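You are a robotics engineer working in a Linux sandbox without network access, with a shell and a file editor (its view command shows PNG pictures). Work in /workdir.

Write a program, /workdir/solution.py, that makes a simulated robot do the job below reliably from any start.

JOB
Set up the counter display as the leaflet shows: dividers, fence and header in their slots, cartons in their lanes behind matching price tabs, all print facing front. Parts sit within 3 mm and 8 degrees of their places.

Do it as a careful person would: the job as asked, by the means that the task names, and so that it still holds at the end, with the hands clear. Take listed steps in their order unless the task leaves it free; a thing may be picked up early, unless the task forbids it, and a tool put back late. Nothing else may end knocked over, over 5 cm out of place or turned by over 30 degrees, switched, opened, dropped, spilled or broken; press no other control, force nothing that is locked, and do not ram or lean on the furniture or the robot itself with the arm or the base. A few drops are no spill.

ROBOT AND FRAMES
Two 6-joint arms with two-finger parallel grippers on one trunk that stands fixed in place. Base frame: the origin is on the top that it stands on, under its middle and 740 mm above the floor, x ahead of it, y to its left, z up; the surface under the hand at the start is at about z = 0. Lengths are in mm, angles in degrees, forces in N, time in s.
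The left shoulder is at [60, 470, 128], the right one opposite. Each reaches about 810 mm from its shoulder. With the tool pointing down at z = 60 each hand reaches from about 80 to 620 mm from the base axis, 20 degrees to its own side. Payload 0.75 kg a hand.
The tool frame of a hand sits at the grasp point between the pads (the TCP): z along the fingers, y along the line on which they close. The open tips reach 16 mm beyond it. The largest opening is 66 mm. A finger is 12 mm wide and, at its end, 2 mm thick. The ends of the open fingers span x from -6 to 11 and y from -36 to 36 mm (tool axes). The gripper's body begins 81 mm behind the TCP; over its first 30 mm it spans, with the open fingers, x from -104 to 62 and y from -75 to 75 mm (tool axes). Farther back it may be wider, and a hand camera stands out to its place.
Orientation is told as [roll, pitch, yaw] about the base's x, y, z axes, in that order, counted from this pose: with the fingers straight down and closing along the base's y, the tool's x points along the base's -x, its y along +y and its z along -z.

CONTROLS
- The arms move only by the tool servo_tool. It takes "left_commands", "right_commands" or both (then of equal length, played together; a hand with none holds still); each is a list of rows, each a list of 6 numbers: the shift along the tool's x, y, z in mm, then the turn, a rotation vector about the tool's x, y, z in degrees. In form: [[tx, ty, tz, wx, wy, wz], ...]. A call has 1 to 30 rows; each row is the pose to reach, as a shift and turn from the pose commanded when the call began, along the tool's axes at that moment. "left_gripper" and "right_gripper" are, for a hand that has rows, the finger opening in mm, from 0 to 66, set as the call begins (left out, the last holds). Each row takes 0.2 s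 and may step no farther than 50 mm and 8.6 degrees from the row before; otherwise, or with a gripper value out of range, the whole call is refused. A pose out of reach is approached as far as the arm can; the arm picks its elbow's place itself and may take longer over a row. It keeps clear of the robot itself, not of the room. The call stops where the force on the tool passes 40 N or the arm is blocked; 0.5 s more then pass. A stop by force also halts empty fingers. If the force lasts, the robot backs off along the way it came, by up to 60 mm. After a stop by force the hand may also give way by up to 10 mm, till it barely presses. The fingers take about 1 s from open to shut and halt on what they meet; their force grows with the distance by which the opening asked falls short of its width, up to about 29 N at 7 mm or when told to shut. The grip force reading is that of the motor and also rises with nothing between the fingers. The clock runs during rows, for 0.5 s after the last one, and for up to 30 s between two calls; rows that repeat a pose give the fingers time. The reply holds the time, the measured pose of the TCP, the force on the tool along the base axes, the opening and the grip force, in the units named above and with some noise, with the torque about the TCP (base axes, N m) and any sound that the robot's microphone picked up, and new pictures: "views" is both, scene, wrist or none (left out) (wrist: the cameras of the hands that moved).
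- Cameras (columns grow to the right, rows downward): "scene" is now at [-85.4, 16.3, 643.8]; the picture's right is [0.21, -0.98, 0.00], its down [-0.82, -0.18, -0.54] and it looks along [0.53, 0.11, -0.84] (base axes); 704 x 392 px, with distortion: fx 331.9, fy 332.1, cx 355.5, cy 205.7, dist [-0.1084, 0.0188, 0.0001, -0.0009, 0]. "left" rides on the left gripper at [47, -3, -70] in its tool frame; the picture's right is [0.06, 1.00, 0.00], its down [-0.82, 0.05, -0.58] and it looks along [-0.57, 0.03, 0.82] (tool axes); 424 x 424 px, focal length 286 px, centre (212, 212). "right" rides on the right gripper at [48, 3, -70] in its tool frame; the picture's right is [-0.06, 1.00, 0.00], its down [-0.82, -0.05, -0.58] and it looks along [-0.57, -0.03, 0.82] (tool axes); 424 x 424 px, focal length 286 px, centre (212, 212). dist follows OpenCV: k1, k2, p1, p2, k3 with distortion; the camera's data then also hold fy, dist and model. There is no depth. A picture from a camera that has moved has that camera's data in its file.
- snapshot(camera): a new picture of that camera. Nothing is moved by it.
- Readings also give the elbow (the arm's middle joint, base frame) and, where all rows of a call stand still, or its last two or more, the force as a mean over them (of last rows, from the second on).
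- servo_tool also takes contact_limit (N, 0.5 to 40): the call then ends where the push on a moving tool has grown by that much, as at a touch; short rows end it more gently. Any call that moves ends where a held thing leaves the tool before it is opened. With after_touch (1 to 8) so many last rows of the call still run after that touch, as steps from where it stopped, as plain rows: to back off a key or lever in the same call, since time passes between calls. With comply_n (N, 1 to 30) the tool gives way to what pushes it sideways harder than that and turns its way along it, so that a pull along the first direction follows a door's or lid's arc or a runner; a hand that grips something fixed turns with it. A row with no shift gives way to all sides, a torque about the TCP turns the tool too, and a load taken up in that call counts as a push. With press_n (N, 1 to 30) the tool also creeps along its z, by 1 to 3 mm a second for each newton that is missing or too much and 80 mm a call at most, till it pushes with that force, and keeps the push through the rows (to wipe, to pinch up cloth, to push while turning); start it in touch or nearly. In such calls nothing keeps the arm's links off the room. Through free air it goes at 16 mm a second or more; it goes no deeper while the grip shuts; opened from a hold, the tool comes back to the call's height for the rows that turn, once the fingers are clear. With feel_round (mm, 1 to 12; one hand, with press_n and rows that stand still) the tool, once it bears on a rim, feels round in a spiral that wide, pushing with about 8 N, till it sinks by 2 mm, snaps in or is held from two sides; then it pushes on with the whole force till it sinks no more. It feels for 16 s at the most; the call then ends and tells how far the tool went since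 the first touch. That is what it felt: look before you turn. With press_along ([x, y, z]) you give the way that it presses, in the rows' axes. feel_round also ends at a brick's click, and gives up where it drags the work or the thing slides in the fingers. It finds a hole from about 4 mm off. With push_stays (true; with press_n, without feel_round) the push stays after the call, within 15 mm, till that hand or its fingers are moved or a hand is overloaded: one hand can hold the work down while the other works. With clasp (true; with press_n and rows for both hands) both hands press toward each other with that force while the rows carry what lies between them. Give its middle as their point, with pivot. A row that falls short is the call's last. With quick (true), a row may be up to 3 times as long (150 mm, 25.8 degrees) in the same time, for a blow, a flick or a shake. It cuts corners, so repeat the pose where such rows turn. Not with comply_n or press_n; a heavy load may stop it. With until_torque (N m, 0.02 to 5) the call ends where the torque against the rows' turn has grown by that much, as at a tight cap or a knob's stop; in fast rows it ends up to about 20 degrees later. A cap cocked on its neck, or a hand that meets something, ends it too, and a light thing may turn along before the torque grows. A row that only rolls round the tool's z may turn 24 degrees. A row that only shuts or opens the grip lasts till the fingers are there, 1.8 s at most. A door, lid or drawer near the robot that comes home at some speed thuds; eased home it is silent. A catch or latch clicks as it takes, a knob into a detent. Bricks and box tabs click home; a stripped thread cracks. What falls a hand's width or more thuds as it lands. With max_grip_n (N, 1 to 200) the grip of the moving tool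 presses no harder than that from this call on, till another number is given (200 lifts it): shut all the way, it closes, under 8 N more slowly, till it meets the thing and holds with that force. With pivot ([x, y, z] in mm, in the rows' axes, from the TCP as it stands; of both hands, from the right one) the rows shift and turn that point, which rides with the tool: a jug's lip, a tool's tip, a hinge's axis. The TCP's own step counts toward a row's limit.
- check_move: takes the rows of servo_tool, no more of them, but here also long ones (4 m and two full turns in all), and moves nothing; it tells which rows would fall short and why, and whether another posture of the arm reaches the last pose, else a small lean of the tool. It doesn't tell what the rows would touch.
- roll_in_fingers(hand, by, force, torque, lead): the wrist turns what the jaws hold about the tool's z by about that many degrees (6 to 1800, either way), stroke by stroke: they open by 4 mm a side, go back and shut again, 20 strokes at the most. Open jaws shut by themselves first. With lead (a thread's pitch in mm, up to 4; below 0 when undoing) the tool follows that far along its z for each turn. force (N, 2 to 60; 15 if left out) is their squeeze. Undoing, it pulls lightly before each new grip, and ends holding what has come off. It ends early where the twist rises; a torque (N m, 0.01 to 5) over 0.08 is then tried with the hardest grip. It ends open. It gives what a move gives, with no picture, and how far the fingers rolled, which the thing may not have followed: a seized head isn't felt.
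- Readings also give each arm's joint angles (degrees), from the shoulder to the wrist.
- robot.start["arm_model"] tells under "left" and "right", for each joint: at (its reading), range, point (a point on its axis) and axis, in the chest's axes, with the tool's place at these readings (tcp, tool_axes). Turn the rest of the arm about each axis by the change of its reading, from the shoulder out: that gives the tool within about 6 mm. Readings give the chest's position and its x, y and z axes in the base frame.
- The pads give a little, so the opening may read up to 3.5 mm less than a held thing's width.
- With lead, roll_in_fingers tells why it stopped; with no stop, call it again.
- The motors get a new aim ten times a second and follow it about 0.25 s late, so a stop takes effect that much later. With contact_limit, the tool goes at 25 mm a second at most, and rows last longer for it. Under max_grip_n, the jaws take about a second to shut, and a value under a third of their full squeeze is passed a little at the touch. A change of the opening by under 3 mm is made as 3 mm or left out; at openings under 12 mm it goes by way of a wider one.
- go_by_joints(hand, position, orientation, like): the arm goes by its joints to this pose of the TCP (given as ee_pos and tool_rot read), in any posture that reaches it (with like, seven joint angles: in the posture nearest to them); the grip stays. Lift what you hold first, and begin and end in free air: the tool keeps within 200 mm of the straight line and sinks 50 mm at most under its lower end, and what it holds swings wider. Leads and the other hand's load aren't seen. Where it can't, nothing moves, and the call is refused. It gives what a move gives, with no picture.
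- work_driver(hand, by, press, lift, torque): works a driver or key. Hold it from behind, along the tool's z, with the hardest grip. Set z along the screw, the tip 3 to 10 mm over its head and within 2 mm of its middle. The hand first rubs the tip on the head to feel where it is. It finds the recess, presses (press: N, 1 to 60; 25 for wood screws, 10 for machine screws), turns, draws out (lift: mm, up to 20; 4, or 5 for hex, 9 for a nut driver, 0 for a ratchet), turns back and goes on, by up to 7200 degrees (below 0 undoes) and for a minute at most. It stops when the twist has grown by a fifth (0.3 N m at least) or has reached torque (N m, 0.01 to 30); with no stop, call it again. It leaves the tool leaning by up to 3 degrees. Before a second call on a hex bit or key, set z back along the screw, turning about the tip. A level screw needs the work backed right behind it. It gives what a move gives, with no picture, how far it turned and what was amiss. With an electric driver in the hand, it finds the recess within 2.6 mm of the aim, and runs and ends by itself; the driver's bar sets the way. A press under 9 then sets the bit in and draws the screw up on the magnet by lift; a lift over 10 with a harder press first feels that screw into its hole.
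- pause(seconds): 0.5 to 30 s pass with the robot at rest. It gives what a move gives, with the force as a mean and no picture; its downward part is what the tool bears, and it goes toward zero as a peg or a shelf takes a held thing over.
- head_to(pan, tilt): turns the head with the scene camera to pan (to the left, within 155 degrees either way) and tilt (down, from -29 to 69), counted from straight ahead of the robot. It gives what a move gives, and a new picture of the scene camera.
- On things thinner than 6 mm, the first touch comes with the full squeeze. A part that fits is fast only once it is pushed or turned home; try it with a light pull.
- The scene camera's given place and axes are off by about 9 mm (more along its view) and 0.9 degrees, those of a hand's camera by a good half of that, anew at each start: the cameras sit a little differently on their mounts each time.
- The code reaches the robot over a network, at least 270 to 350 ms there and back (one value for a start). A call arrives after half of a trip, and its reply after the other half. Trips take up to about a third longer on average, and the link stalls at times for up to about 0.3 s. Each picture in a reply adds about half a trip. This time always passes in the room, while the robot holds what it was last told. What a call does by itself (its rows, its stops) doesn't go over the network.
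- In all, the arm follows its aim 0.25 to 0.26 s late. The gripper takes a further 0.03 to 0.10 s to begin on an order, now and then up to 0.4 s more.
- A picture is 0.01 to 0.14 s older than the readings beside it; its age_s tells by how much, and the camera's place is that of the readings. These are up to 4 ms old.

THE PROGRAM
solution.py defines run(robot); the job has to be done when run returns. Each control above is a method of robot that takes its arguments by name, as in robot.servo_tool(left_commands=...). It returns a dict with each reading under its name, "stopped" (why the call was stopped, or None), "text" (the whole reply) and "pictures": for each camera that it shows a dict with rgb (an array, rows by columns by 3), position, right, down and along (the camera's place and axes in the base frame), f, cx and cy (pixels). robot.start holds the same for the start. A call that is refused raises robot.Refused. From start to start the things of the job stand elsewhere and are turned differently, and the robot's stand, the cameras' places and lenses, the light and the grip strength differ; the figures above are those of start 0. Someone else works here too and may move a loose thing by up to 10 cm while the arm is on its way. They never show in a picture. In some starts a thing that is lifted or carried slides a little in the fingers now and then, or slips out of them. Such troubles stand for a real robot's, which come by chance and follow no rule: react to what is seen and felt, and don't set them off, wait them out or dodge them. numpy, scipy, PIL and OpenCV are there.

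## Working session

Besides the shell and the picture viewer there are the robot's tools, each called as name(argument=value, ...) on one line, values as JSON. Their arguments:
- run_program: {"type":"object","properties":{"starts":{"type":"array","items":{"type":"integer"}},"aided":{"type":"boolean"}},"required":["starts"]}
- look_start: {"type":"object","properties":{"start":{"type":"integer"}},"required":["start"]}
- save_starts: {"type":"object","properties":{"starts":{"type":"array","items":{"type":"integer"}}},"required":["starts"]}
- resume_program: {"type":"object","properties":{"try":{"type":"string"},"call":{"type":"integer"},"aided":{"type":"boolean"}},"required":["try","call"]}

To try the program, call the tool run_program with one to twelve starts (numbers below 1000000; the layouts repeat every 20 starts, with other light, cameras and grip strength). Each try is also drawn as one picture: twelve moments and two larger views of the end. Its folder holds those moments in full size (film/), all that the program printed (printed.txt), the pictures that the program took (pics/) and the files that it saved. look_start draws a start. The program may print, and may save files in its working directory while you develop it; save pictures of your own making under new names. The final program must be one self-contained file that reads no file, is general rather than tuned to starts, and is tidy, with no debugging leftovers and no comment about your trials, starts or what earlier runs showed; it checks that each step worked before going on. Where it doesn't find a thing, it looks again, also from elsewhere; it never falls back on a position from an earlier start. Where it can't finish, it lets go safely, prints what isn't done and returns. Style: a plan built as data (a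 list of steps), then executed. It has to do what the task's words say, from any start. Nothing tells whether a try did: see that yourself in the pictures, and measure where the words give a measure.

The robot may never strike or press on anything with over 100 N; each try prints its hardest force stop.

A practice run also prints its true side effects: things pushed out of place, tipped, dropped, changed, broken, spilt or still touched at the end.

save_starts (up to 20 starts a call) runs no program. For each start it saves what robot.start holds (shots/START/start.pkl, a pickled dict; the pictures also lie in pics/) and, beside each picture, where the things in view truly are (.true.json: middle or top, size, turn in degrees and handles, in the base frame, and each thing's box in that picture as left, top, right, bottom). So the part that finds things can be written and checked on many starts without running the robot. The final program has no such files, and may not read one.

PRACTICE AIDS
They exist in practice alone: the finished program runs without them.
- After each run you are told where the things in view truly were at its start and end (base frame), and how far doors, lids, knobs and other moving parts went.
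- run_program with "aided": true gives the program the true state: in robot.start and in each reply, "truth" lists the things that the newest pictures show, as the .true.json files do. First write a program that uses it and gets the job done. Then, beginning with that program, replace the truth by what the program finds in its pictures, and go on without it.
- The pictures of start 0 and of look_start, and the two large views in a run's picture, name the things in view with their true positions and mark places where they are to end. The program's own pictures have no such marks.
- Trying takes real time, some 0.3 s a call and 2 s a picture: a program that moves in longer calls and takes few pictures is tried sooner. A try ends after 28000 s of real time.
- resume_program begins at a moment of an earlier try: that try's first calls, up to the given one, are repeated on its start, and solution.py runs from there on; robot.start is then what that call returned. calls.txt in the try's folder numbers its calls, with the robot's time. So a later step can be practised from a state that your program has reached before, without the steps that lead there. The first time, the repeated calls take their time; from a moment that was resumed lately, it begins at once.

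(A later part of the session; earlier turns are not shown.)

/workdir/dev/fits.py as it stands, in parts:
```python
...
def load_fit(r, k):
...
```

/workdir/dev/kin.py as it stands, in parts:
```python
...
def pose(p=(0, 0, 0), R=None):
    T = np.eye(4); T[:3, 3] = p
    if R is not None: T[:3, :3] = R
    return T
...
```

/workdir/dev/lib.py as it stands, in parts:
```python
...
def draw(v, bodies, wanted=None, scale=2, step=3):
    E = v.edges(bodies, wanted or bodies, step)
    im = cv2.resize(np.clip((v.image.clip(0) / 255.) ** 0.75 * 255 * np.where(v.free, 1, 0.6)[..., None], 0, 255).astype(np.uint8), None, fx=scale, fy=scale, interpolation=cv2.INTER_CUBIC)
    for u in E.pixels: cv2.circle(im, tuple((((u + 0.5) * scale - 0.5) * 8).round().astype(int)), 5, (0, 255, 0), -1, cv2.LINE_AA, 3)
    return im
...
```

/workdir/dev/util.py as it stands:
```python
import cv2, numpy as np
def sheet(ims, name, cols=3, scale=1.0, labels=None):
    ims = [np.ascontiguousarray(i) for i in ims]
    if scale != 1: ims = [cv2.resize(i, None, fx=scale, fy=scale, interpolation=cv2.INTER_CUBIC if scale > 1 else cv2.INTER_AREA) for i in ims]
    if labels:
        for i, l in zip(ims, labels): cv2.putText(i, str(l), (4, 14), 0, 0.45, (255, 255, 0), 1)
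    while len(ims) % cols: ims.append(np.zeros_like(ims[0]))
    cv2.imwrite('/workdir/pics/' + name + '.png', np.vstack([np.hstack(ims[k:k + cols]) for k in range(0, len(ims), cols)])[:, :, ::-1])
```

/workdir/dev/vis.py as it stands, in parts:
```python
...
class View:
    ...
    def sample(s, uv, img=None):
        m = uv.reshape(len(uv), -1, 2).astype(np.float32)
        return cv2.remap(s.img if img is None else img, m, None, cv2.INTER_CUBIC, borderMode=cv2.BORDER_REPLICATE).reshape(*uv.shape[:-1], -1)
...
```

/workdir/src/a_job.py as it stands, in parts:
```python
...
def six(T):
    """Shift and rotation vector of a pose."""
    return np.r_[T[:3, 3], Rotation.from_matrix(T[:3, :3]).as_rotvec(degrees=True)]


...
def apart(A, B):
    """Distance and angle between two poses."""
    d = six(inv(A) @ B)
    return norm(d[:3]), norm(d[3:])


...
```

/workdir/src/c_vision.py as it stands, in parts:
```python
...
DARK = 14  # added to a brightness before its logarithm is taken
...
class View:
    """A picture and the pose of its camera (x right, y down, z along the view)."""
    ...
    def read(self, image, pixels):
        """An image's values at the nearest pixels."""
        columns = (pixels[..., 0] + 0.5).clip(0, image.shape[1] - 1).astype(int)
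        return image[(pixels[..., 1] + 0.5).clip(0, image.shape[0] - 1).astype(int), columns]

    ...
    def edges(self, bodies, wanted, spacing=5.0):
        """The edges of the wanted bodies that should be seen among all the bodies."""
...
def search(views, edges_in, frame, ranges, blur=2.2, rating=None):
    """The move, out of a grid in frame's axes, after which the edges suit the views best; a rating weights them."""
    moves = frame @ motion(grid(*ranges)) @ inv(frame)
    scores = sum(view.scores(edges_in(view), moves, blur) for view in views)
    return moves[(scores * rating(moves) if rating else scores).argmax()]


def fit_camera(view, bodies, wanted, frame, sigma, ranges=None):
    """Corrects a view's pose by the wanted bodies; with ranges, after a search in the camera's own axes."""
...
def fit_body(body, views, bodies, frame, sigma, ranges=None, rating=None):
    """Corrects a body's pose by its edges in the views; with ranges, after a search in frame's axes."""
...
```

```bash
cd /workdir/dev && ./tr 16.164 170 | grep -v 'cam sight\|tray_in\|face_on\|settle' | grep -n -B6 -A22 'slipped' | head -70; ls ../runs/016_start164 | head -20; cat fits.py | head -60; cat hit.py
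```

```text
114-[270 600s] print side 1.0
115-[270 600s] LEG orange tab ('left', 'final', 20, 'yaw -90 tilt -0') cpu 51
116-[273 609s] #171 body locate orange tab 0.9 36 moved [0.6 0.3 -0.0 0.0 0.5 -0.2] at [-104.0 340.8 9.9 -0.1 -0.4 -0.8]
117-[275 612s] #172 body locate orange tab 0.5 37 moved [-0.3 -0.0 -0.0 0.0 0.0 0.7] at [-104.3 340.8 9.9 -0.1 -0.4 -0.1]
118-[280 622s] glide left [-0.3 0.1 1.4 -0.4 -0.4 0.1] F [-0.2 0.2 -1.8]
119-[281 625s] REPLY {'stopped': 'stopped in row 10 (left hand): the held thing left the tool; the commanded pose is now the measured one', 'stopped in row 10 (left hand)': '
120:[281 625s] SETBACK the orange tab slipped out of the fingers
121-[285 635s] FORGET orange tab [261.2 145.9 28.0] survey
122-[285 635s] LEG orange tab ('left', 'final', 24, 'yaw -90 tilt -0') cpu 54
123-[287 641s] #174 body locate orange tab 0.4 27 moved [9.5 -12.7 -0.0 -0.0 0.8 -11.3] at [-69.6 250.8 10.3 -0.0 0.8 -1.5]
124-[287 641s] print side 0
125-[290 654s] #175 body locate orange tab 0.0 0 moved [0. 0. 0. 0. 0. -0.] at [-69.6 250.8 10.3 -0.0 0.8 -1.5]
126-[290 654s] FORGET orange tab [265.7 197.0 27.9] lose
127-[290 654s] SETBACK the orange tab is not where it was
128-[294 668s] LEG orange tab ('left', 'final', 24, 'yaw -90 tilt -0') cpu 56
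129-[296 673s] #177 body locate orange tab 0.3 18 moved [13.0 6.1 0.0 0.0 0.3 -1.4] at [-70.7 269.8 10.4 0.0 0.3 8.3]
130-[296 673s] FORGET orange tab [252.8 207.8 28.] lose
131-[296 673s] SETBACK the orange tab is not where it was
132-[299 679s] LEG orange tab ('left', 'final', 24, 'yaw -90 tilt -0') cpu 58
133-[301 685s] #179 body locate orange tab 0.3 23 moved [11.7 4.7 0.0 0.1 0.8 -12.3] at [-70.4 268.4 10.4 0.0 0.8 -2.5]
134-[301 685s] FORGET orange tab [254.0 208. 28.] lose
135-[301 685s] SETBACK the orange tab is not where it was
136-[304 691s] LEG orange tab ('left', 'final', 24, 'yaw -90 tilt -0') cpu 60
137-[306 697s] #181 body locate orange tab 0.3 25 moved [9.9 -8.2 0.0 0.0 1.3 -2.3] at [-71.2 253.4 10.4 0.0 1.3 -2.4]
138-[306 697s] FORGET orange tab [254.0 208. 28.] lose
139-[306 697s] SETBACK the orange tab is not where it was
140-[309 703s] LEG orange tab ('left', 'final', 24, 'yaw -90 tilt -0') cpu 62
141-[311 709s] #183 body locate orange tab 0.3 20 moved [12.8 5.7 0. 0.0 0.6 -11.3] at [-70.8 269.4 10.4 0. 0.6 -1.5]
142-[311 709s] FORGET orange tab [252.8 207.8 28.] lose
calls.txt
film
film.png
fits
pics
printed.txt
shop107.pkl
shop136.pkl
shop168.pkl
shop202.pkl
shop235.pkl
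shop268.pkl
shop281.pkl
shop285.pkl
shop290.pkl
shop294.pkl
shop296.pkl
shop299.pkl
shop301.pkl
shop304.pkl
from lib import *
def run_dir(r): return glob.glob("/workdir/runs/%03d_start%s" % (int(str(r).split(".")[0]), (str(r).split(".") + ["*"])[1]))[0]
OLD = {(150,146,130):'table',(62,80,106):'mat',(160,122,75):'wood',(215,215,208):'white',(86,90,92):'grey',(48,48,46):'black'}
OLD = {k: COLOURS[v] for k, v in OLD.items()}
def tags(r): return [(int(m[0]), m[1], m[2]) for m in __import__('re').findall(r'#(\d+) (?:cam|body) (\w+) (.*)', open(run_dir(r) + '/trace.txt').read())]
def pics(r, side, n=99):
    out = []
    for f in sorted(glob.glob(run_dir(r) + f'/pics/*_{side}.json'))[1:n + 1]:
        p = json.load(open(f)); p['rgb'] = cv2.imread(f[:-4] + 'png')[..., ::-1]; out.append(p)
    return out
def load_fit(r, k):
    d = pickle.load(open(f'{run_dir(r)}/fits/{k:03d}.pkl', 'rb'))
    views = []
    for v in d['views']:
        V = View.__new__(View); V.pose, V.focal, V.centre = v['pose'], v['focal'], v['centre']
        V.image = cv2.imdecode(v['png'], 1).astype(np.float32); V.free = np.unpackbits(v['free'])[:V.image[..., 0].size].reshape(V.image.shape[:2]); views.append(V)
    bodies = []
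    for b in d['bodies']:
        if b['kind']: B = Part([k for k in SURVEY_ORDER if k.name == b['kind']][0], b['pose'])
        else:
            B = Body.__new__(Body); B.low, B.high, B.colours, B.pose = b['low'], b['high'], np.array([OLD.get(tuple(c), c) for c in b['colours']], float), b['pose']
        bodies.append(B)
    return d, views, bodies, [bodies[i] for i in d['target']]
def load_shop(r, n):
    seen = {}
    def build(o):
        if isinstance(o, dict) and '_class' in o:
            if id(o) not in seen:
                cls = globals()[o['_class']]; seen[id(o)] = x = cls.__new__(cls)
                x.__dict__.update({k: build(v) for k, v in o.items() if k != '_class'})
            return seen[id(o)]
        if isinstance(o, tuple) and len(o) == 2 and isinstance(o[0], str) and o[0] == 'Step': return PLAN[o[1]]
        if isinstance(o, tuple) and len(o) == 2 and isinstance(o[0], str) and o[0] == 'Kind': return [k for k in SURVEY_ORDER if k.name == o[1]][0]
        if isinstance(o, (list, tuple)): return type(o)(build(x) for x in o)
        if isinstance(o, dict): return {build(k): build(v) for k, v in o.items()}
        return o
    w = build(pickle.load(open(f'{run_dir(r)}/shop{n}.pkl', 'rb'))); w.robot = type('R', (), dict(start=shot(0)[0]))
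    return w
from fits import *
def drawhit(v,bodies,wanted,s=2,step=4,crop=None):
    E=v.edges(bodies,wanted,step); where,merit=v.steps(E,2)
    tot=(merit*np.exp(-0.5*(where/0.6)**2)).sum(1)
    im=cv2.resize(np.clip((v.image.clip(0)/255.)**0.75*255*np.where(v.free,1,0.6)[...,None],0,255).astype(np.uint8),None,fx=s,fy=s,interpolation=cv2.INTER_CUBIC)
    for u,t in zip(E.pixels,tot): cv2.circle(im,tuple((((u+0.5)*s-0.5)*8).round().astype(int)),9,(0,255,0) if t>0.25 else (255,0,255),-1,cv2.LINE_AA,3)
    if len(E.pixels):
        c=((E.pixels.min(0)+E.pixels.max(0))/2*s).astype(int); h=crop or 424
        c=np.clip(c,h//2,np.array(im.shape[1::-1])-h//2); im=im[c[1]-h//2:c[1]+h//2,c[0]-h//2:c[0]+h//2]
    return im,(tot>0.25).mean() if len(tot) else 0
if __name__=='__main__':
    opts=dict(a.split('=') for a in sys.argv[1:] if '=' in a); ims=[];labs=[]
    for a in [a for a in sys.argv[1:] if '=' not in a]:
        r,ks=a.split(':')
        for k in ks.split(','):
            d,views,bodies,tg=load_fit(r,int(k.rstrip('ab')))
            for v in (views[:1] if k[-1]=='a' else views[1:] if k[-1]=='b' else views):
                im,sh=drawhit(v,bodies,tg,float(opts.get('s',2)),float(opts.get('step',4)),int(opts.get('crop',424))); ims.append(im); labs.append(f"{r} #{k} {d['tag']} {sh:.2f}")
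    sheet(ims,'f',int(opts.get('c',4)),1,labs)
```

```bash
cd /workdir/dev && ./tr 16.160 170 | grep -v 'cam sight\|tray_in\|face_on' | grep -A26 'LEG purple tab' | head -50; grep -h -c 'slipped' ../runs/01[3-6]*/printed.txt | tr '\n' ' '; grep 'slipped' ../runs/01[0-6]*/printed.txt
```

```text
[217 493s] LEG purple tab ('left', 'final', 18, 'yaw -90 tilt -0') cpu 41
[219 499s] #139 body locate purple tab 1.0 44 moved [-0.5 -0.4 -0.0 -0.0 0.7 0.0] at [-104.6 168.9 10.3 -0.0 0.7 0.1]
[219 499s] print side 1.0
[219 499s] LEG purple tab ('left', 'final', 18, 'yaw -90 tilt -0') cpu 42
[221 505s] #140 body locate purple tab 0.9 40 moved [-0.1 0.4 -0.0 0.0 0.3 -0.] at [-104.7 169.4 10.3 0.0 1.0 0.1]
[223 507s] #141 body locate purple tab 0.4 30 moved [-0.5 0.0 -0. -0.0 -0.0 0.4] at [-105.2 169.4 10.3 0.0 1. 0.5]
[226 513s] settle left [0.4 -0.4 0.8 0.3 -0.0 -0.]
[228 517s] glide left [0.0 1.2 0.0 -0.1 -0.1 0.4] F [0.3 -0.4 -2.5]
[233 529s] #144 body measure purple tab 0.5 35 moved [-0.9 -0.1 2.2 -0.0 5.2 -0.0] at [-104.5 -51.6 33.8 5.5 0.1 -0.2]
[233 529s] #145 body measure purple tab 0.6 40 moved [-1.1 -0.0 2.7 0.0 5.7 -0.0] at [-104.5 -51.6 33.3 6.0 0.2 -0.2]
[236 534s] settle left [-0.1 0.0 -1.5 0.1 -0.0 0.0]
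[238 548s] feel left [0.2 1.0 1.1 -0.0 0.0 -0.0] F [0.2 1.5 0.6]
[240 548s] #148 body measure purple tab 0.3 19 moved [-0.1 0.0 0.5 0.0 -0.3 -0.0] at [-103.4 -51.5 22.3 -0.4 0.2 -0.1]
[240 548s] #149 body measure purple tab 0.4 23 moved [1.3 -0.0 -4.4 -0.0 -5.9 -0.] at [-103.6 -51.4 27. -6.0 0.1 -0.1]
[241 551s] glide left [0.2 0.8 7.3 -0.5 0.1 -0.3] F [-2.7 10.2 6.]
[243 551s] #154 body measure purple tab 0.4 21 moved [0.2 0.0 -0.4 0.0 -0.1 -0.0] at [-103.2 -51.4 22.3 -0.6 0.1 -0.3]
[243 551s] #155 body measure purple tab 0.4 23 moved [1.0 -0.1 -3.0 0.0 -2.3 -0.0] at [-103.3 -51.1 24.8 -2.8 0.1 -0.3]
[245 557s] glide left [-0.5 0.9 -2.4 -0.1 0.0 -0.1] F [0.8 0. -2.6]
[247 557s] #159 body check purple tab 0.4 41 moved [0.1 0.9 2.5 0.2 0.7 1.0] at [-103.1 -51.5 18.5 0.2 0.7 1.0]
[247 557s] PLACED 5 purple tab [0.1 0.9 2.5 0.2 0.7 1.0]
[251 572s] LEG teal tab ('left', 'final', 18, 'yaw -90 tilt -0') cpu 47
[253 578s] #161 body locate teal tab 0.7 48 moved [1.1 0.7 -0.4 -0.3 -1.9 -0.6] at [-103.8 253.5 9.9 -0.3 -1.9 -0.6]
[253 578s] print side 1.0
[253 578s] LEG teal tab ('left', 'final', 18, 'yaw -90 tilt -0') cpu 47
[255 584s] #162 body locate teal tab 0.8 46 moved [0.6 2.2 -0.2 0.2 1.2 1.2] at [-103.1 255.7 9.6 -0.1 -0.6 0.6]
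[257 586s] #163 body locate teal tab 0.4 34 moved [-0.1 -0.5 -0.0 0.0 -0.0 -0.7] at [-103.2 255.1 9.6 -0.0 -0.7 -0.0]
[262 594s] settle left [0.1 -0.7 -0.0 -0.0 -0.1 0.3]
[264 598s] glide left [-1.0 0.0 0.5 -0.0 -0.0 -0.4] F [-0.7 -0.5 -2.3]
[269 609s] #166 body measure teal tab 0.6 38 moved [-1.0 -0.2 -0.3 0.0 0.4 0.0] at [-103.6 -0.0 35.8 1.3 0.2 -0.2]
[272 614s] settle left [0.3 -0.9 -0.1 -0.0 0.0 0.2]
0 0 0 0 1 0 0 0 2 1 0 0 0 1 2 1 0 0 0 2 0 0 0 0 0 1 0 1 1 0 0 0 0 1 ../runs/014_start100/printed.txt:the tea light carton slipped out of the fingers; trying again
../runs/014_start132/printed.txt:the fence slipped out of the fingers; trying again
../runs/014_start132/printed.txt:the tea light carton slipped out of the fingers; trying again
../runs/014_start133/printed.txt:the header slipped out of the fingers; trying again
../runs/015_start143/printed.txt:the divider slipped out of the fingers; trying again
../runs/015_start144/printed.txt:the tea light carton slipped out of the fingers; trying again
../runs/015_start144/printed.txt:the tea light carton slipped out of the fingers; trying again
../runs/015_start145/printed.txt:the tea light carton slipped out of the fingers; trying again
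../runs/015_start149/printed.txt:the tea light carton slipped out of the fingers; trying again
../runs/015_start149/printed.txt:the tea light carton slipped out of the fingers; trying again
../runs/016_start164/printed.txt:the orange tab slipped out of the fingers; trying again
../runs/016_start166/printed.txt:the teal tab slipped out of the fingers; trying again
../runs/016_start167/printed.txt:the peg carton slipped out of the fingers; trying again
../runs/016_start173/printed.txt:the tea light carton slipped out of the fingers; trying again
```

```bash
cd /workdir/dev && for r in 14.132 14.133 15.143 16.166; do echo == $r; ./tr $r 150 | grep -v 'cam sight\|tray_in\|face_on\|settle' | grep -m1 -B4 -A7 'SETBACK the \(fence\|header\|divider\|teal tab\) slipped'; done; cat lib.py | head -40; python hit.py 16.164:174,175,177,179 c=4 s=2 crop=380
```

```text
== 14.132
[287 574s] SETBACK the fence would not go in
[296 603s] #202 body measure fence 0.8 186 moved [-0.6 -0.0 4.5 -0.2 -0.0 -0.0] at [-82.9 -0.6 40.9 -0.7 -0.2 -0.0]
[298 612s] feel right [0.4 -0.2 5.9 0.0 0.0 -0.2] F [-1.6 -1.5 12.7]
[300 612s] #205 body measure fence 0.8 248 moved [-1.3 0.1 -0.6 0.3 -0.1 -0.6] at [-81.6 1. 37.6 0.1 0. 0.3]
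[301 615s] SETBACK the fence slipped out of the fingers
[306 628s] LEG fence ('right', 'final', 23, 'yaw 90 tilt -0') cpu 57
[308 636s] #207 body locate fence 0.3 65 moved [-0.8 -1.6 -0.0 -0.1 0.0 -0.1] at [-82.1 -1.6 18.0 -0.0 0.0 0.2]
[308 636s] PLACED 4 fence [-0.8 -1.6 0.0 -0.0 0.0 0.2]
[310 642s] LEG purple tab ('right', 'final', 29, 'yaw 90 tilt -10') cpu 60
[312 650s] #209 body locate purple tab 1.0 44 moved [-1.8 -0.4 -0.0 0. 0.0 -0.3] at [-105.2 169.6 10.3 0. 0.0 -0.2]
[312 650s] print side 1.0
[312 650s] LEG purple tab ('right', 'final', 28, 'yaw 90 tilt -10') cpu 60
== 14.133
[553 1155s] #255 body measure header 0.3 154 moved [0.3 1.5 11.4 -0.2 0.1 -0.4] at [81.4 7.1 108.8 -0.2 -0.5 0.7]
[556 1167s] feel right [2.8 -0.0 0.4 0.4 0.1 -0.5] F [2.7 0.6 6.2]
[558 1167s] #258 body measure header 0.1 36 moved [-7.5 0.1 5.7 1.1 1.0 -0.0] at [85.6 9.2 103.8 -0.7 -0.6 -1.2]
[558 1167s] #259 body measure header 0.3 133 moved [0.7 1.5 10.1 -0.1 -5.9 -0.9] at [83.7 12.9 95.9 6.2 -0.2 0.2]
[559 1172s] SETBACK the header slipped out of the fingers
[563 1184s] LEG header ('left', 'final', 12, 'yaw -90 tilt -38') cpu 87
[565 1190s] #261 body locate header 0.3 112 moved [9.5 -2.6 -0.0 -0.0 -1.0 4.0] at [92.9 12.1 80.4 6.5 -1.3 4.1]
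[565 1190s] FORGET header [446.5 30.4 98.0] locate
[565 1190s] SETBACK the header is not where it was
[568 1197s] #263 body add header 0.3 52 moved [0.4 -0.1 0. 0. 0. -1.1] at [108.3 6.5 64.4 0. 0. -13.2]
[568 1197s] LEG header ('right', 'final', 14, 'yaw 90 tilt -38') cpu 88
[568 1197s] SETBACK no view of the header
== 15.143
[85 201s] #57 body locate divider 0.9 143 moved [-0.5 1.6 -0.2 -0.1 0.7 -0.5] at [24.7 -279.8 12.2 0.7 -0.4 89.7]
[87 204s] #58 body locate divider 0.9 136 moved [0.5 0.2 0.0 0.0 -0.0 0.2] at [24.9 -280.3 12.2 0.7 -0.4 90.0]
[92 215s] glide right [-1.3 -0.1 -0.3 0.0 -0.0 0.2] F [-0.1 -0.6 -2.7]
[93 219s] REPLY {'stopped': 'stopped in row 11 (right hand): the held thing left the tool; the commanded pose is now the measured one', 'stopped in ro
[93 219s] SETBACK the divider slipped out of the fingers
[97 227s] LEG divider ('right', 'final', 0, 'yaw -90 tilt -0') cpu 23
[99 233s] #60 body locate divider 0.1 13 moved [11.2 -11.1 0.0 -0.0 0.4 -1.1] at [6.2 -75.2 18.4 -0.0 0.3 89.2]
[99 233s] FORGET divider [353.2 -117.9 35.9] lose
[99 233s] SETBACK the divider is not where it was
[102 240s] #62 body add divider 0.3 17 moved [-3.7 5.0 -0. -0. 0. -2.5] at [22.1 -130.2 12.4 -0. -0. 90.4]
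[102 240s] LEG divider ('right', 'final', 0, 'yaw -90 tilt -0') cpu 26
[104 245s] #63 body locate divider 0.2 47 moved [-4.8 2.7 -0. -0. -0.1 -0.5] at [24.9 -125.2 12.4 -0.0 0.0 89.8]
== 16.166
[237 548s] #156 body locate teal tab 0.7 46 moved [0.8 3.0 -0.1 0.1 1.0 0.1] at [-106.4 259.4 10.1 0.2 0.9 0.6]
[239 551s] #157 body locate teal tab 0.4 41 moved [0.8 -0.6 0.0 -0. -0.1 0.4] at [-105.6 258.7 10.2 0.2 0.8 1.1]
[246 563s] glide left [-0.7 0.4 0.7 -0.5 -0.3 -0.1] F [-0.4 -0.4 -3.4]
[247 566s] REPLY {'stopped': 'stopped in row 10 (left hand): the held thing left the tool; the commanded pose is now the measured one', 'stopped in ro
[247 566s] SETBACK the teal tab slipped out of the fingers
[251 575s] FORGET teal tab [276.9 76.8 28.0] survey
[251 575s] LEG teal tab ('left', 'final', 29, 'yaw -90 tilt -10') cpu 49
[253 581s] #159 body locate teal tab 0.7 50 moved [0.1 -1.2 -0.3 0.0 -1.1 0.8] at [-87.5 173.0 10.0 0.0 -1.1 0.9]
[253 581s] print side 1.0
[253 581s] LEG teal tab ('left', 'final', 29, 'yaw -90 tilt -10') cpu 49
[255 587s] #160 body locate teal tab 0.3 15 moved [-7.3 16.8 0.1 -0.0 1.0 1.4] at [-95.1 189.8 10.0 -0.0 -0.0 2.3]
[255 587s] FORGET teal tab [272.5 136.9 27.6] lose
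import glob, pickle, sys, time, json, copy
exec(compile(''.join(open(f).read() for f in sorted(glob.glob('/workdir/src/[a-y]_*.py'))), 'main', 'exec'))
sys.path.insert(0, '/workdir/dev')
from util import sheet
np.set_printoptions(precision=2, suppress=True, linewidth=200)
def draw(v, bodies, wanted=None, scale=2, step=3):
    E = v.edges(bodies, wanted or bodies, step)
    im = cv2.resize(np.clip((v.image.clip(0) / 255.) ** 0.75 * 255 * np.where(v.free, 1, 0.6)[..., None], 0, 255).astype(np.uint8), None, fx=scale, fy=scale, interpolation=cv2.INTER_CUBIC)
    for u in E.pixels: cv2.circle(im, tuple((((u + 0.5) * scale - 0.5) * 8).round().astype(int)), 5, (0, 255, 0), -1, cv2.LINE_AA, 3)
    return im
NAMED={'lane divider':DIVIDER,'front fence':FENCE,'header panel':HEADER,'orange price tab':ORANGE_TAB,'teal price tab':TEAL_TAB,'purple price tab':PURPLE_TAB,'peg carton':PEGS,'straw carton':STRAWS,'tea light carton':LIGHTS}
def true_parts(things):
    return [Part(NAMED[t['name']], shift(*t['centre']) @ turn('z', t['yaw'] + 90)) for t in things if t['name'] in NAMED]
def shot(s):
    d = pickle.load(open(f'/workdir/shots/{s}/start.pkl', 'rb'))
    return d, true_parts(json.load(open(f'/workdir/shots/{s}/pics/000_scene.true.json'))['things'])Traceback (most recent call last):
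  File "/workdir/dev/hit.py", line 19, in <module>
    sheet(ims,'f',int(opts.get('c',4)),1,labs)
    ~~~~~^^^^^^^^^^^^^^^^^^^^^^^^^^^^^^^^^^^^^
  File "/workdir/dev/util.py", line 8, in sheet
    cv2.imwrite('/workdir/pics/' + name + '.png', np.vstack([np.hstack(ims[k:k + cols]) for k in range(0, len(ims), cols)])[:, :, ::-1])
                                                             ~~~~~~~~~^^^^^^^^^^^^^^^^^
    return _nx.concatenate(arrs, 1, dtype=dtype, casting=casting)
           ~~~~~~~~~~~~~~~^^^^^^^^^^^^^^^^^^^^^^^^^^^^^^^^^^^^^^^
ValueError: all the input array dimensions except for the concatenation axis must match exactly, but along dimension 0, the array at index 0 has size 380 and the array at index 1 has size 848
```

View /workdir/pics/f.png

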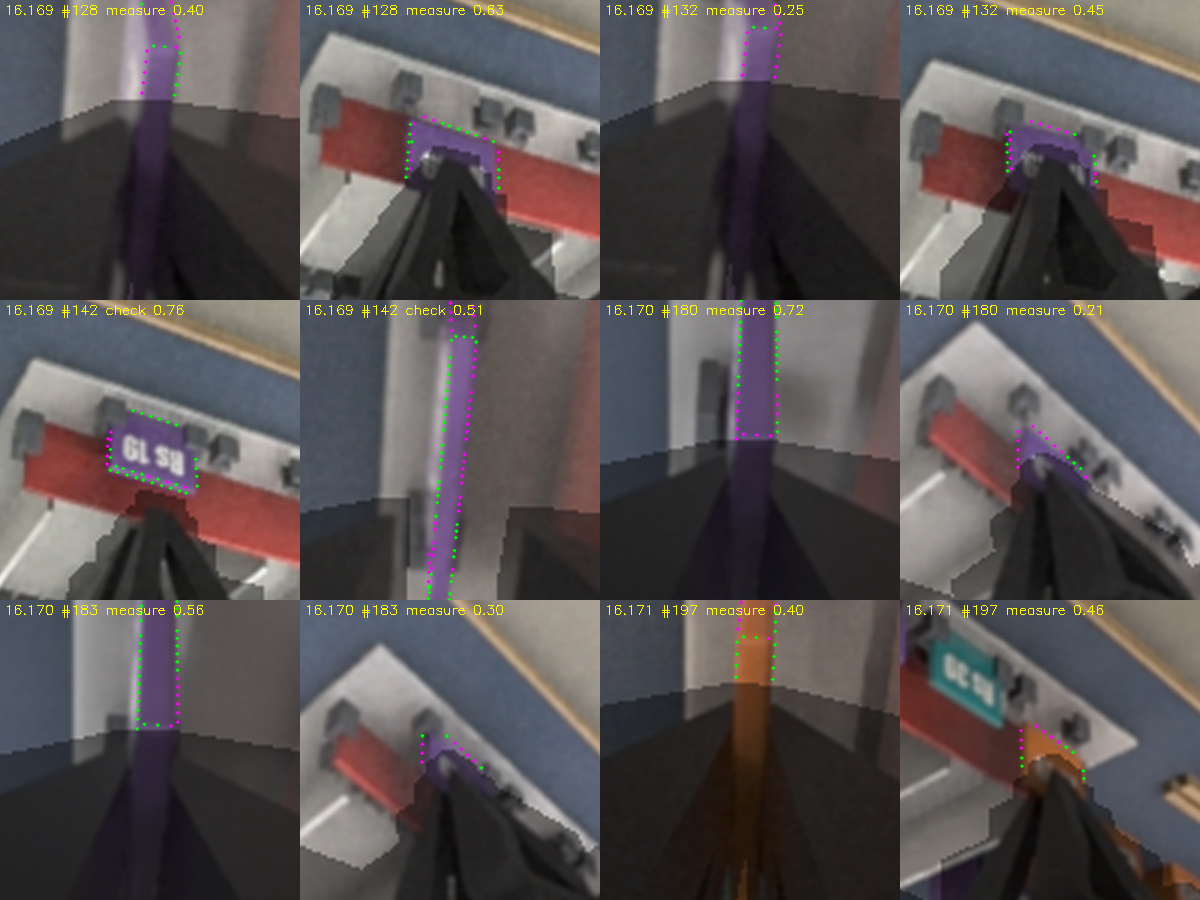

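```bash
cd /workdir/dev && ./tr 16.166 150 | grep -v 'cam sight\|tray_in\|face_on\|settle' | grep -m1 -A30 'SETBACK the teal tab slipped' | tail -23; cat util.py; cat > show.py <<'EOF'
from fits import *
opts=dict(a.split('=') for a in sys.argv[1:] if '=' in a); ims=[];labs=[]
for a in [a for a in sys.argv[1:] if '=' not in a]:
    r,ks=a.split(':')
    for k in ks.split(','):
        d,views,bodies,tg=load_fit(r,int(k))
        for v in views:
            im=draw(v,bodies,tg,1) if opts.get('d') else np.clip((v.image.clip(0)/255.)**0.75*255,0,255).astype(np.uint8)
            ims.append(cv2.resize(im,(424,424))); labs.append(f"{r} #{k} {d['tag']}")
sheet(ims,'f',int(opts.get('c',4)),1,labs)
EOF
python show.py 16.164:174,177 16.166:159,160 15.143:63 16.164:171 c=3
```

```text
[255 587s] SETBACK the teal tab is not where it was
[258 596s] LEG teal tab ('left', 'final', 29, 'yaw -90 tilt -10') cpu 52
[260 602s] #162 body locate teal tab 0.7 45 moved [-0.7 0.5 -0.0 0.0 -0.8 1.2] at [-88.3 174.7 10.3 0.0 -0.8 1.3]
[260 602s] print side 1.0
[260 602s] LEG teal tab ('left', 'final', 28, 'yaw -90 tilt -10') cpu 52
[262 609s] #163 body locate teal tab 0.7 24 moved [2.1 1.6 -0.0 -0.0 1.1 -1.5] at [-86.2 176.5 10.3 0.0 0.3 -0.1]
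[264 613s] #164 body locate teal tab 0.4 37 moved [-0.5 -0.6 0. 0.0 -0.0 0.2] at [-86.8 175.8 10.3 0.0 0.2 0.0]
[269 622s] glide left [-0.8 -0.6 -0.9 -0.2 0.1 -0.2] F [0.2 -0.3 -2.9]
[274 633s] #167 body measure teal tab 0.6 46 moved [-1.9 -0.0 0.9 -0.1 0.0 0.0] at [-102.6 -2.3 37.9 0.2 -0.2 -0.0]
[279 652s] feel left [-0.5 -0.0 0.3 -0.1 -0.3 -0.0] F [-0.1 1.8 0.8]
[281 652s] #170 body measure teal tab 0.4 22 moved [0.6 -0.0 -1.1 -0.0 0.5 -0.0] at [-103.4 0.9 22.2 0.6 -0.1 -0.0]
[281 652s] #171 body measure teal tab 0.4 23 moved [0.7 -0.0 -1.3 -0.0 0.7 -0.0] at [-103.4 1.1 22.4 0.8 -0.1 -0.0]
[282 655s] glide left [0.2 0.2 2. 0.1 -0.0 0.0] F [-0.7 0.3 5.5]
[284 655s] #175 body measure teal tab 0.5 27 moved [0.0 -0.0 -0.1 -0.0 0.3 -0.0] at [-103.1 0.5 16.8 0.5 0.1 0.0]
[284 655s] #176 body measure teal tab 0.5 27 moved [0.0 -0.0 -0.1 -0.0 0.4 -0.0] at [-103.1 0.5 16.8 0.6 0.1 0.0]
[286 660s] glide left [-0.2 0.7 -2.4 0.1 0.0 -0.2] F [-0.3 0.8 -2.3]
[288 660s] #180 body check teal tab 0.6 85 moved [0.6 -0.3 0.3 0.1 -1.8 -0.4] at [-102.6 -0.3 16.3 0.1 -1.8 -0.4]
[288 660s] PLACED 6 teal tab [0.6 -0.3 0.3 0.1 -1.8 -0.4]
[291 672s] LEG orange tab ('left', 'final', 20, 'yaw -90 tilt -0') cpu 57
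[293 678s] #182 body locate orange tab 0.8 49 moved [1.8 4.1 -0.2 -0.2 -0.6 -0.4] at [-105.2 340.8 10.1 -0.2 -0.6 -0.4]
[293 678s] print side 1.0
[293 678s] LEG orange tab ('left', 'final', 20, 'yaw -90 tilt -0') cpu 57
[296 687s] #183 body locate orange tab 0.9 43 moved [0.5 0.2 -0.0 0.0 0.4 -0.1] at [-104.6 341.0 10.1 -0.1 -0.1 -0.5]
import cv2, numpy as np
def sheet(ims, name, cols=3, scale=1.0, labels=None):
    ims = [np.ascontiguousarray(i) for i in ims]
    if scale != 1: ims = [cv2.resize(i, None, fx=scale, fy=scale, interpolation=cv2.INTER_CUBIC if scale > 1 else cv2.INTER_AREA) for i in ims]
    if labels:
        for i, l in zip(ims, labels): cv2.putText(i, str(l), (4, 14), 0, 0.45, (255, 255, 0), 1)
    while len(ims) % cols: ims.append(np.zeros_like(ims[0]))
    cv2.imwrite('/workdir/pics/' + name + '.png', np.vstack([np.hstack(ims[k:k + cols]) for k in range(0, len(ims), cols)])[:, :, ::-1])
```

View /workdir/pics/f.png

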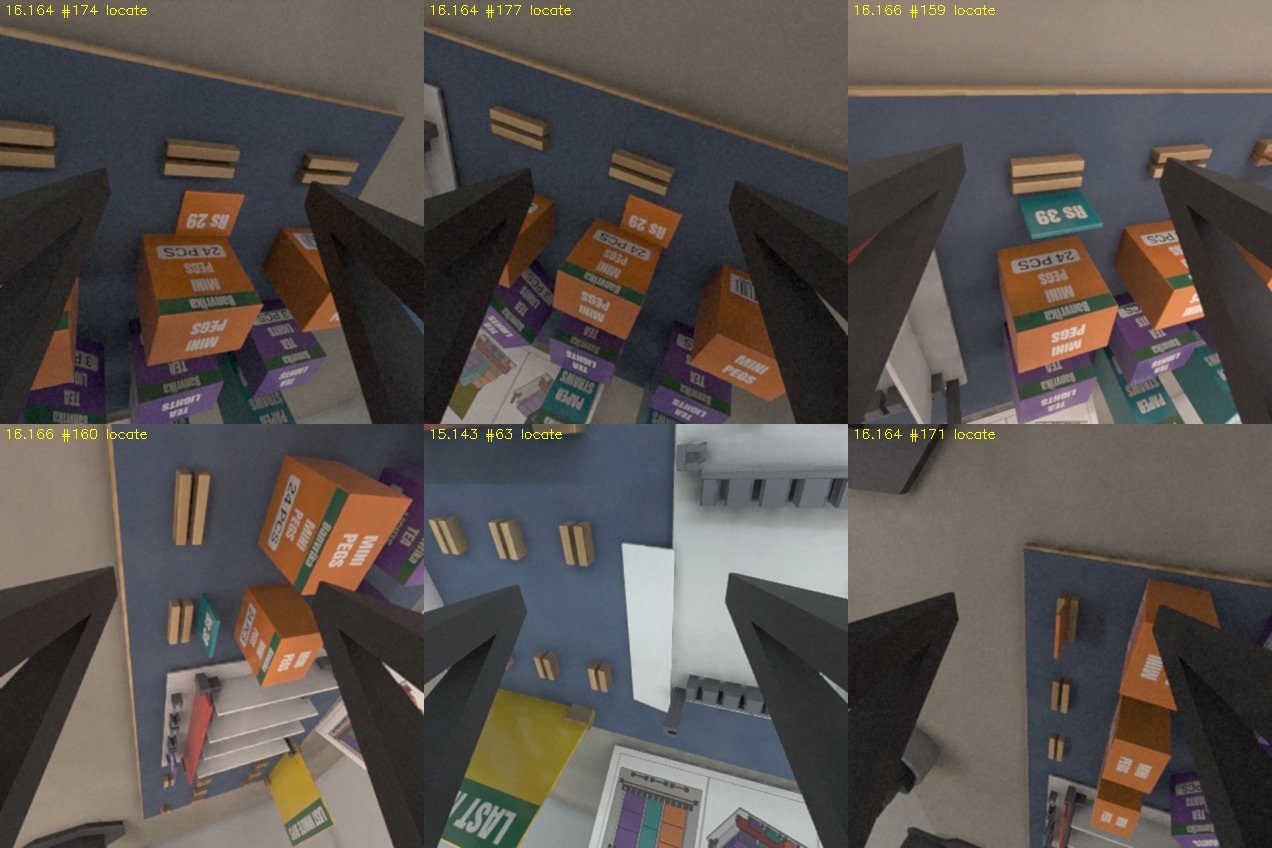

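```bash
cd /workdir/dev && python hit.py 16.160:144b,145b,148b,149b,154b,159 16.166:167b c=4 s=4 crop=300 step=3
```

```text
(no output)
```

View /workdir/pics/f.png

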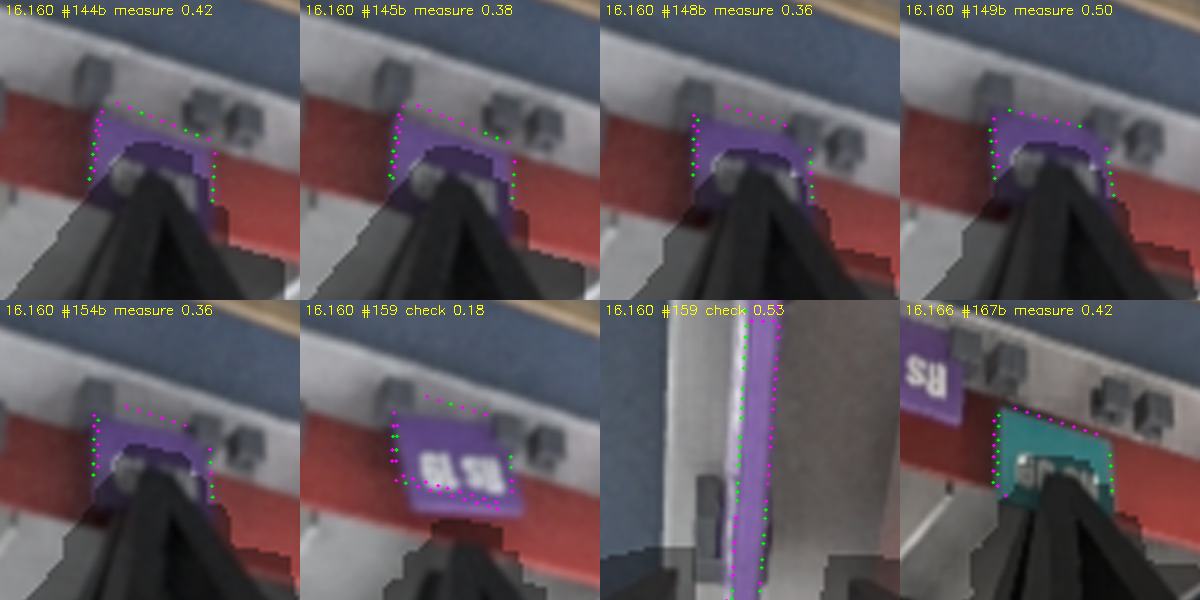

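```bash
cd /workdir/dev && cat > tabfit.py <<'EOF'
from fits import *
import re, os
def steps_new(self, edges, reach):
    if not len(edges.points):
        return np.zeros((0, 4)), np.zeros((0, 4))
    offsets = np.arange(-reach - 2, reach + 2.1, 0.5)
    line = edges.pixels[:, None] + offsets[:, None] * edges.across[:, None]
    along = edges.across[:, None, ::-1] * [1.2, -1.2]
    profile = sum(cv2.remap(self.image, (line + k * along).astype(np.float32), None, cv2.INTER_CUBIC,
                            borderMode=cv2.BORDER_REPLICATE) for k in (-1, 0, 1)).clip(0) / 3
    rise = ((profile[:, 2:] - profile[:, :-2]) * edges.change[:, None]).sum(2)
    a, b, c = rise[:, 1:-3], rise[:, 2:-2], rise[:, 3:-1]
    peak = (b > a) & (b >= c) & (b > 2.5) & (self.read(self.free, line[:, 3:-3]) > 0)
    where = offsets[3:-3] + 0.25 * (a - c) / np.minimum(a - 2 * b + c, -1e-6)
    jump = np.log((profile[:, 6:] + DARK) / (profile[:, :-6] + DARK))
    size = (jump * edges.change[:, None]).sum(2)
    likeness = size / (norm(jump, axis=2) + 1e-6)
    merit = peak * (1.8 * size / edges.contrast[:, None]).clip(0, 1) * likeness.clip(0, 1) ** 2
    if MODE[0]:
        tint = (edges.change - edges.change.mean(1, keepdims=True)) * edges.contrast[:, None]
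        merit = merit * ((MODE[0] * (jump * tint[:, None]).sum(2) + MODE[1]) / ((tint ** 2).sum(1) + MODE[1])[:, None]).clip(0, 1) ** MODE[2]
    best = np.argsort(-merit, axis=1)[:, :4]
    return np.take_along_axis(where * peak, best, 1), np.take_along_axis(merit, best, 1)
View.steps = steps_new
MODE=[0,0.02,2]
kind=sys.argv[1]
cases=[]
for d in sorted(glob.glob('/workdir/runs/016_*')):
    r='16.'+d.split('start')[1]; first=False
    for line in open(d+'/trace.txt'):
        if 'LEG' in line: first=True
        m=re.search(r'#(\d+) body measure .*'+kind,line)
        if m and first: cases.append((r,int(m[1]))); first=False
print(len(cases))
data=[load_fit(r,k) for r,k in cases]
for mode in ([0,0,1],[2,0.01,1],[2,0.01,2],[1.5,0.01,2]):
    MODE[:]=mode; out=[]
    for d,views,bodies,tg in data:
        p=tg[0]; p.pose=d['before']; frame,sigma,ranges=d['args']
        f=fit_body(p,views,bodies,frame,sigma,ranges)
        out.append(np.r_[six(inv(frame)@p.pose@inv(d['before'])@frame),f.share,f.count])
    out=np.array(out); print(mode,'mean',out.mean(0),'std',out.std(0)); print('  pivot',np.sort(out[:,4]).round(1))
EOF
python tabfit.py tab; python tabfit.py fence;  python tabfit.py header
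```

```text
35
[0, 0, 1] mean [-0.44 -0.13  0.43 -0.06  0.5  -0.01  0.6  40.83] std [ 0.88  0.1   1.41  0.09  1.37  0.07  0.1  11.41]
  pivot [-1.3 -1.1 -0.9 -0.8 -0.8 -0.7 -0.6 -0.4 -0.4 -0.3 -0.3 -0.3 -0.2 -0.2 -0.1  0.   0.1  0.2  0.2  0.3  0.3  0.4  0.6  0.6  0.7  0.8  1.   1.1  1.3  1.4  2.5  2.5  2.7  3.5  5.2]
[2, 0.01, 1] mean [-0.48 -0.12  0.31 -0.06  0.06  0.    0.59 39.54] std [ 0.9   0.09  1.3   0.09  0.78  0.06  0.1  11.77]
  pivot [-1.5 -1.5 -1.3 -1.1 -0.9 -0.8 -0.7 -0.4 -0.3 -0.2 -0.2 -0.1 -0.1 -0.  -0.   0.1  0.1  0.1  0.1  0.2  0.2  0.3  0.3  0.3  0.4  0.5  0.6  0.6  0.7  0.7  0.7  1.   1.   1.8  1.8]
[2, 0.01, 2] mean [-0.5  -0.12  0.26 -0.06  0.1   0.    0.58 39.11] std [ 0.87  0.09  1.28  0.08  0.71  0.06  0.1  11.96]
  pivot [-1.6 -1.4 -1.1 -0.9 -0.8 -0.5 -0.4 -0.4 -0.3 -0.2 -0.1 -0.1 -0.  -0.   0.   0.   0.1  0.1  0.2  0.2  0.2  0.3  0.3  0.4  0.5  0.6  0.6  0.6  0.8  0.8  0.9  0.9  1.1  1.2  1.7]
[1.5, 0.01, 2] mean [-0.56 -0.12  0.16 -0.06  0.03 -0.01  0.54 36.14] std [ 0.86  0.09  1.25  0.08  0.64  0.06  0.11 11.46]
  pivot [-1.3 -1.1 -0.8 -0.7 -0.7 -0.6 -0.6 -0.6 -0.5 -0.5 -0.2 -0.1 -0.  -0.   0.   0.   0.   0.   0.1  0.1  0.1  0.2  0.3  0.3  0.3  0.3  0.3  0.3  0.4  0.4  0.7  0.7  0.9  1.3  1.9]
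12
[0, 0, 1] mean [  0.89  -0.02  -0.23   0.03  -0.03   0.03   0.75 211.17] std [ 0.83  0.09  1.02  0.27  0.37  0.18  0.06 43.03]
  pivot [-0.7 -0.4 -0.4 -0.2 -0.1 -0.1 -0.1  0.   0.1  0.2  0.4  0.8]
[2, 0.01, 1] mean [  0.85  -0.02  -0.14   0.02   0.12   0.04   0.7  200.33] std [ 0.81  0.09  1.    0.27  0.5   0.19  0.07 44.6 ]
  pivot [-0.5 -0.4 -0.3 -0.1 -0.1 -0.   0.   0.1  0.3  0.3  0.8  1.3]
[2, 0.01, 2] mean [  0.86  -0.02  -0.13   0.02   0.11   0.04   0.7  199.08] std [ 0.82  0.09  1.    0.27  0.48  0.18  0.07 44.08]
  pivot [-0.5 -0.4 -0.3 -0.2 -0.1 -0.   0.   0.1  0.3  0.3  0.7  1.3]
[1.5, 0.01, 2] mean [  0.86  -0.02  -0.15   0.02   0.12   0.05   0.67 191.92] std [ 0.82  0.09  1.    0.27  0.49  0.19  0.09 46.26]
  pivot [-0.5 -0.4 -0.3 -0.1 -0.1 -0.   0.1  0.1  0.2  0.3  0.9  1.3]
11
[0, 0, 1] mean [  1.44  -0.35  -0.82   0.31  -0.15  -0.16   0.75 249.91] std [ 2.24  0.38  3.05  0.13  0.41  0.16  0.07 46.09]
  pivot [-0.9 -0.7 -0.5 -0.3 -0.3 -0.   0.1  0.1  0.2  0.3  0.4]
[2, 0.01, 1] mean [  1.36  -0.3   -0.88   0.25  -0.14  -0.12   0.71 236.82] std [ 2.21  0.33  3.03  0.13  0.39  0.14  0.07 45.29]
  pivot [-0.9 -0.7 -0.4 -0.3 -0.2 -0.1 -0.   0.1  0.2  0.4  0.4]
[2, 0.01, 2] mean [  1.33  -0.26  -0.97   0.24  -0.17  -0.11   0.65 220.73] std [ 2.18  0.31  3.01  0.1   0.4   0.15  0.07 48.25]
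  pivot [-0.9 -0.6 -0.5 -0.3 -0.2 -0.2 -0.1  0.1  0.2  0.4  0.4]
[1.5, 0.01, 2] mean [  1.31  -0.18  -1.11   0.25  -0.16  -0.05   0.58 192.27] std [ 2.15  0.27  3.02  0.11  0.39  0.15  0.07 43.92]
  pivot [-0.9 -0.6 -0.5 -0.3 -0.3 -0.2  0.1  0.1  0.2  0.4  0.4]
```

```bash
cd /workdir/dev && python - <<'EOF'
src=open('tabfit.py').read().split("kind=sys.argv[1]")[0]
exec(src)
import random
random.seed(1)
groups={}
for d in sorted(glob.glob('/workdir/runs/016_*')):
    r='16.'+d.split('start')[1]
    for line in open(d+'/trace.txt'):
        m=re.search(r'#(\d+) (cam|body) (\w+) (divider|fence|header|\w+ tab|.* carton|tray|)',line)
        if m and ' P' not in line: groups.setdefault((m[2],m[3],m[4].split(' ')[-1]),[]).append((r,int(m[1])))
for g,cases in sorted(groups.items()):
    if g[1] in ('calibrate','add','find_tray') or g[2]=='tray': continue
    cases=random.sample(cases,min(24,len(cases))); res=[]
    for r,k in cases:
        d,views,bodies,tg=load_fit(r,k); frame,sigma,ranges=d['args']; row=[]
        poses=[]
        for mode in ([0,0,1],[2,0.01,1]):
            MODE[:]=mode
            if g[0]=='cam':
                views[0].pose=d['before']; f=fit_camera(views[0],bodies,tg,frame,sigma,ranges); poses.append(views[0].pose)
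            else:
                tg[0].pose=d['before']; f=fit_body(tg[0],views,bodies,frame,sigma,ranges); poses.append(tg[0].pose)
            row.append(f.share)
        res.append(row+list(apart(*poses)))
    res=np.array(res); print(g,len(res),'share',res[:,:2].mean(0),'min',res[:,:2].min(0),'diff med',np.median(res[:,2:],0),'max',res[:,2:].max(0))
EOF
```

```text
('body', 'check', 'divider') 24 share [0.97 0.96] min [0.85 0.82] diff med [0.02 0.04] max [0.18 0.4 ]
('body', 'check', 'fence') 12 share [0.65 0.58] min [0.53 0.5 ] diff med [0.43 1.24] max [0.92 2.24]
('body', 'check', 'header') 11 share [0.84 0.81] min [0.76 0.72] diff med [0.17 0.1 ] max [5.64 0.99]
('body', 'check', 'tab') 24 share [0.63 0.6 ] min [0.42 0.45] diff med [0.14 0.19] max [2.84 1.84]
('body', 'face_on', 'fence') 24 share [0.63 0.54] min [0.36 0.2 ] diff med [0.13 0.  ] max [2.96 0.  ]
('body', 'face_on', 'header') 24 share [0.84 0.79] min [0.5 0.5] diff med [0.02 0.  ] max [0.18 0.  ]
('body', 'locate', 'carton') 24 share [0.92 0.87] min [0.72 0.6 ] diff med [0.01 0.01] max [0.18 0.15]
('body', 'locate', 'divider') 24 share [0.97 0.8 ] min [0.82 0.48] diff med [0.03 0.03] max [1.14 0.69]
('body', 'locate', 'fence') 24 share [0.81 0.7 ] min [0.49 0.49] diff med [0.03 0.05] max [0.12 0.26]
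('body', 'locate', 'header') 24 share [0.88 0.86] min [0.55 0.54] diff med [0.03 0.02] max [0.12 0.07]
('body', 'locate', 'tab') 24 share [0.79 0.68] min [0.34 0.18] diff med [0.1  0.25] max [ 0.95 12.85]
('body', 'measure', 'divider') 24 share [0.91 0.86] min [0.76 0.72] diff med [0.03 0.03] max [0.08 0.18]
('body', 'measure', 'fence') 24 share [0.8  0.76] min [0.68 0.58] diff med [0.08 0.1 ] max [0.46 0.91]
('body', 'measure', 'header') 24 share [0.68 0.62] min [0.43 0.36] diff med [0.14 0.05] max [0.86 0.54]
('body', 'measure', 'tab') 24 share [0.53 0.52] min [0.31 0.31] diff med [0.32 0.42] max [11.95 20.57]
('cam', 'face_on', '') 24 share [0.78 0.72] min [0.65 0.59] diff med [0.09 0.02] max [0.49 0.06]
('cam', 'sight', '') 24 share [0.74 0.71] min [0.53 0.47] diff med [0.11 0.04] max [1.27 0.2 ]
```

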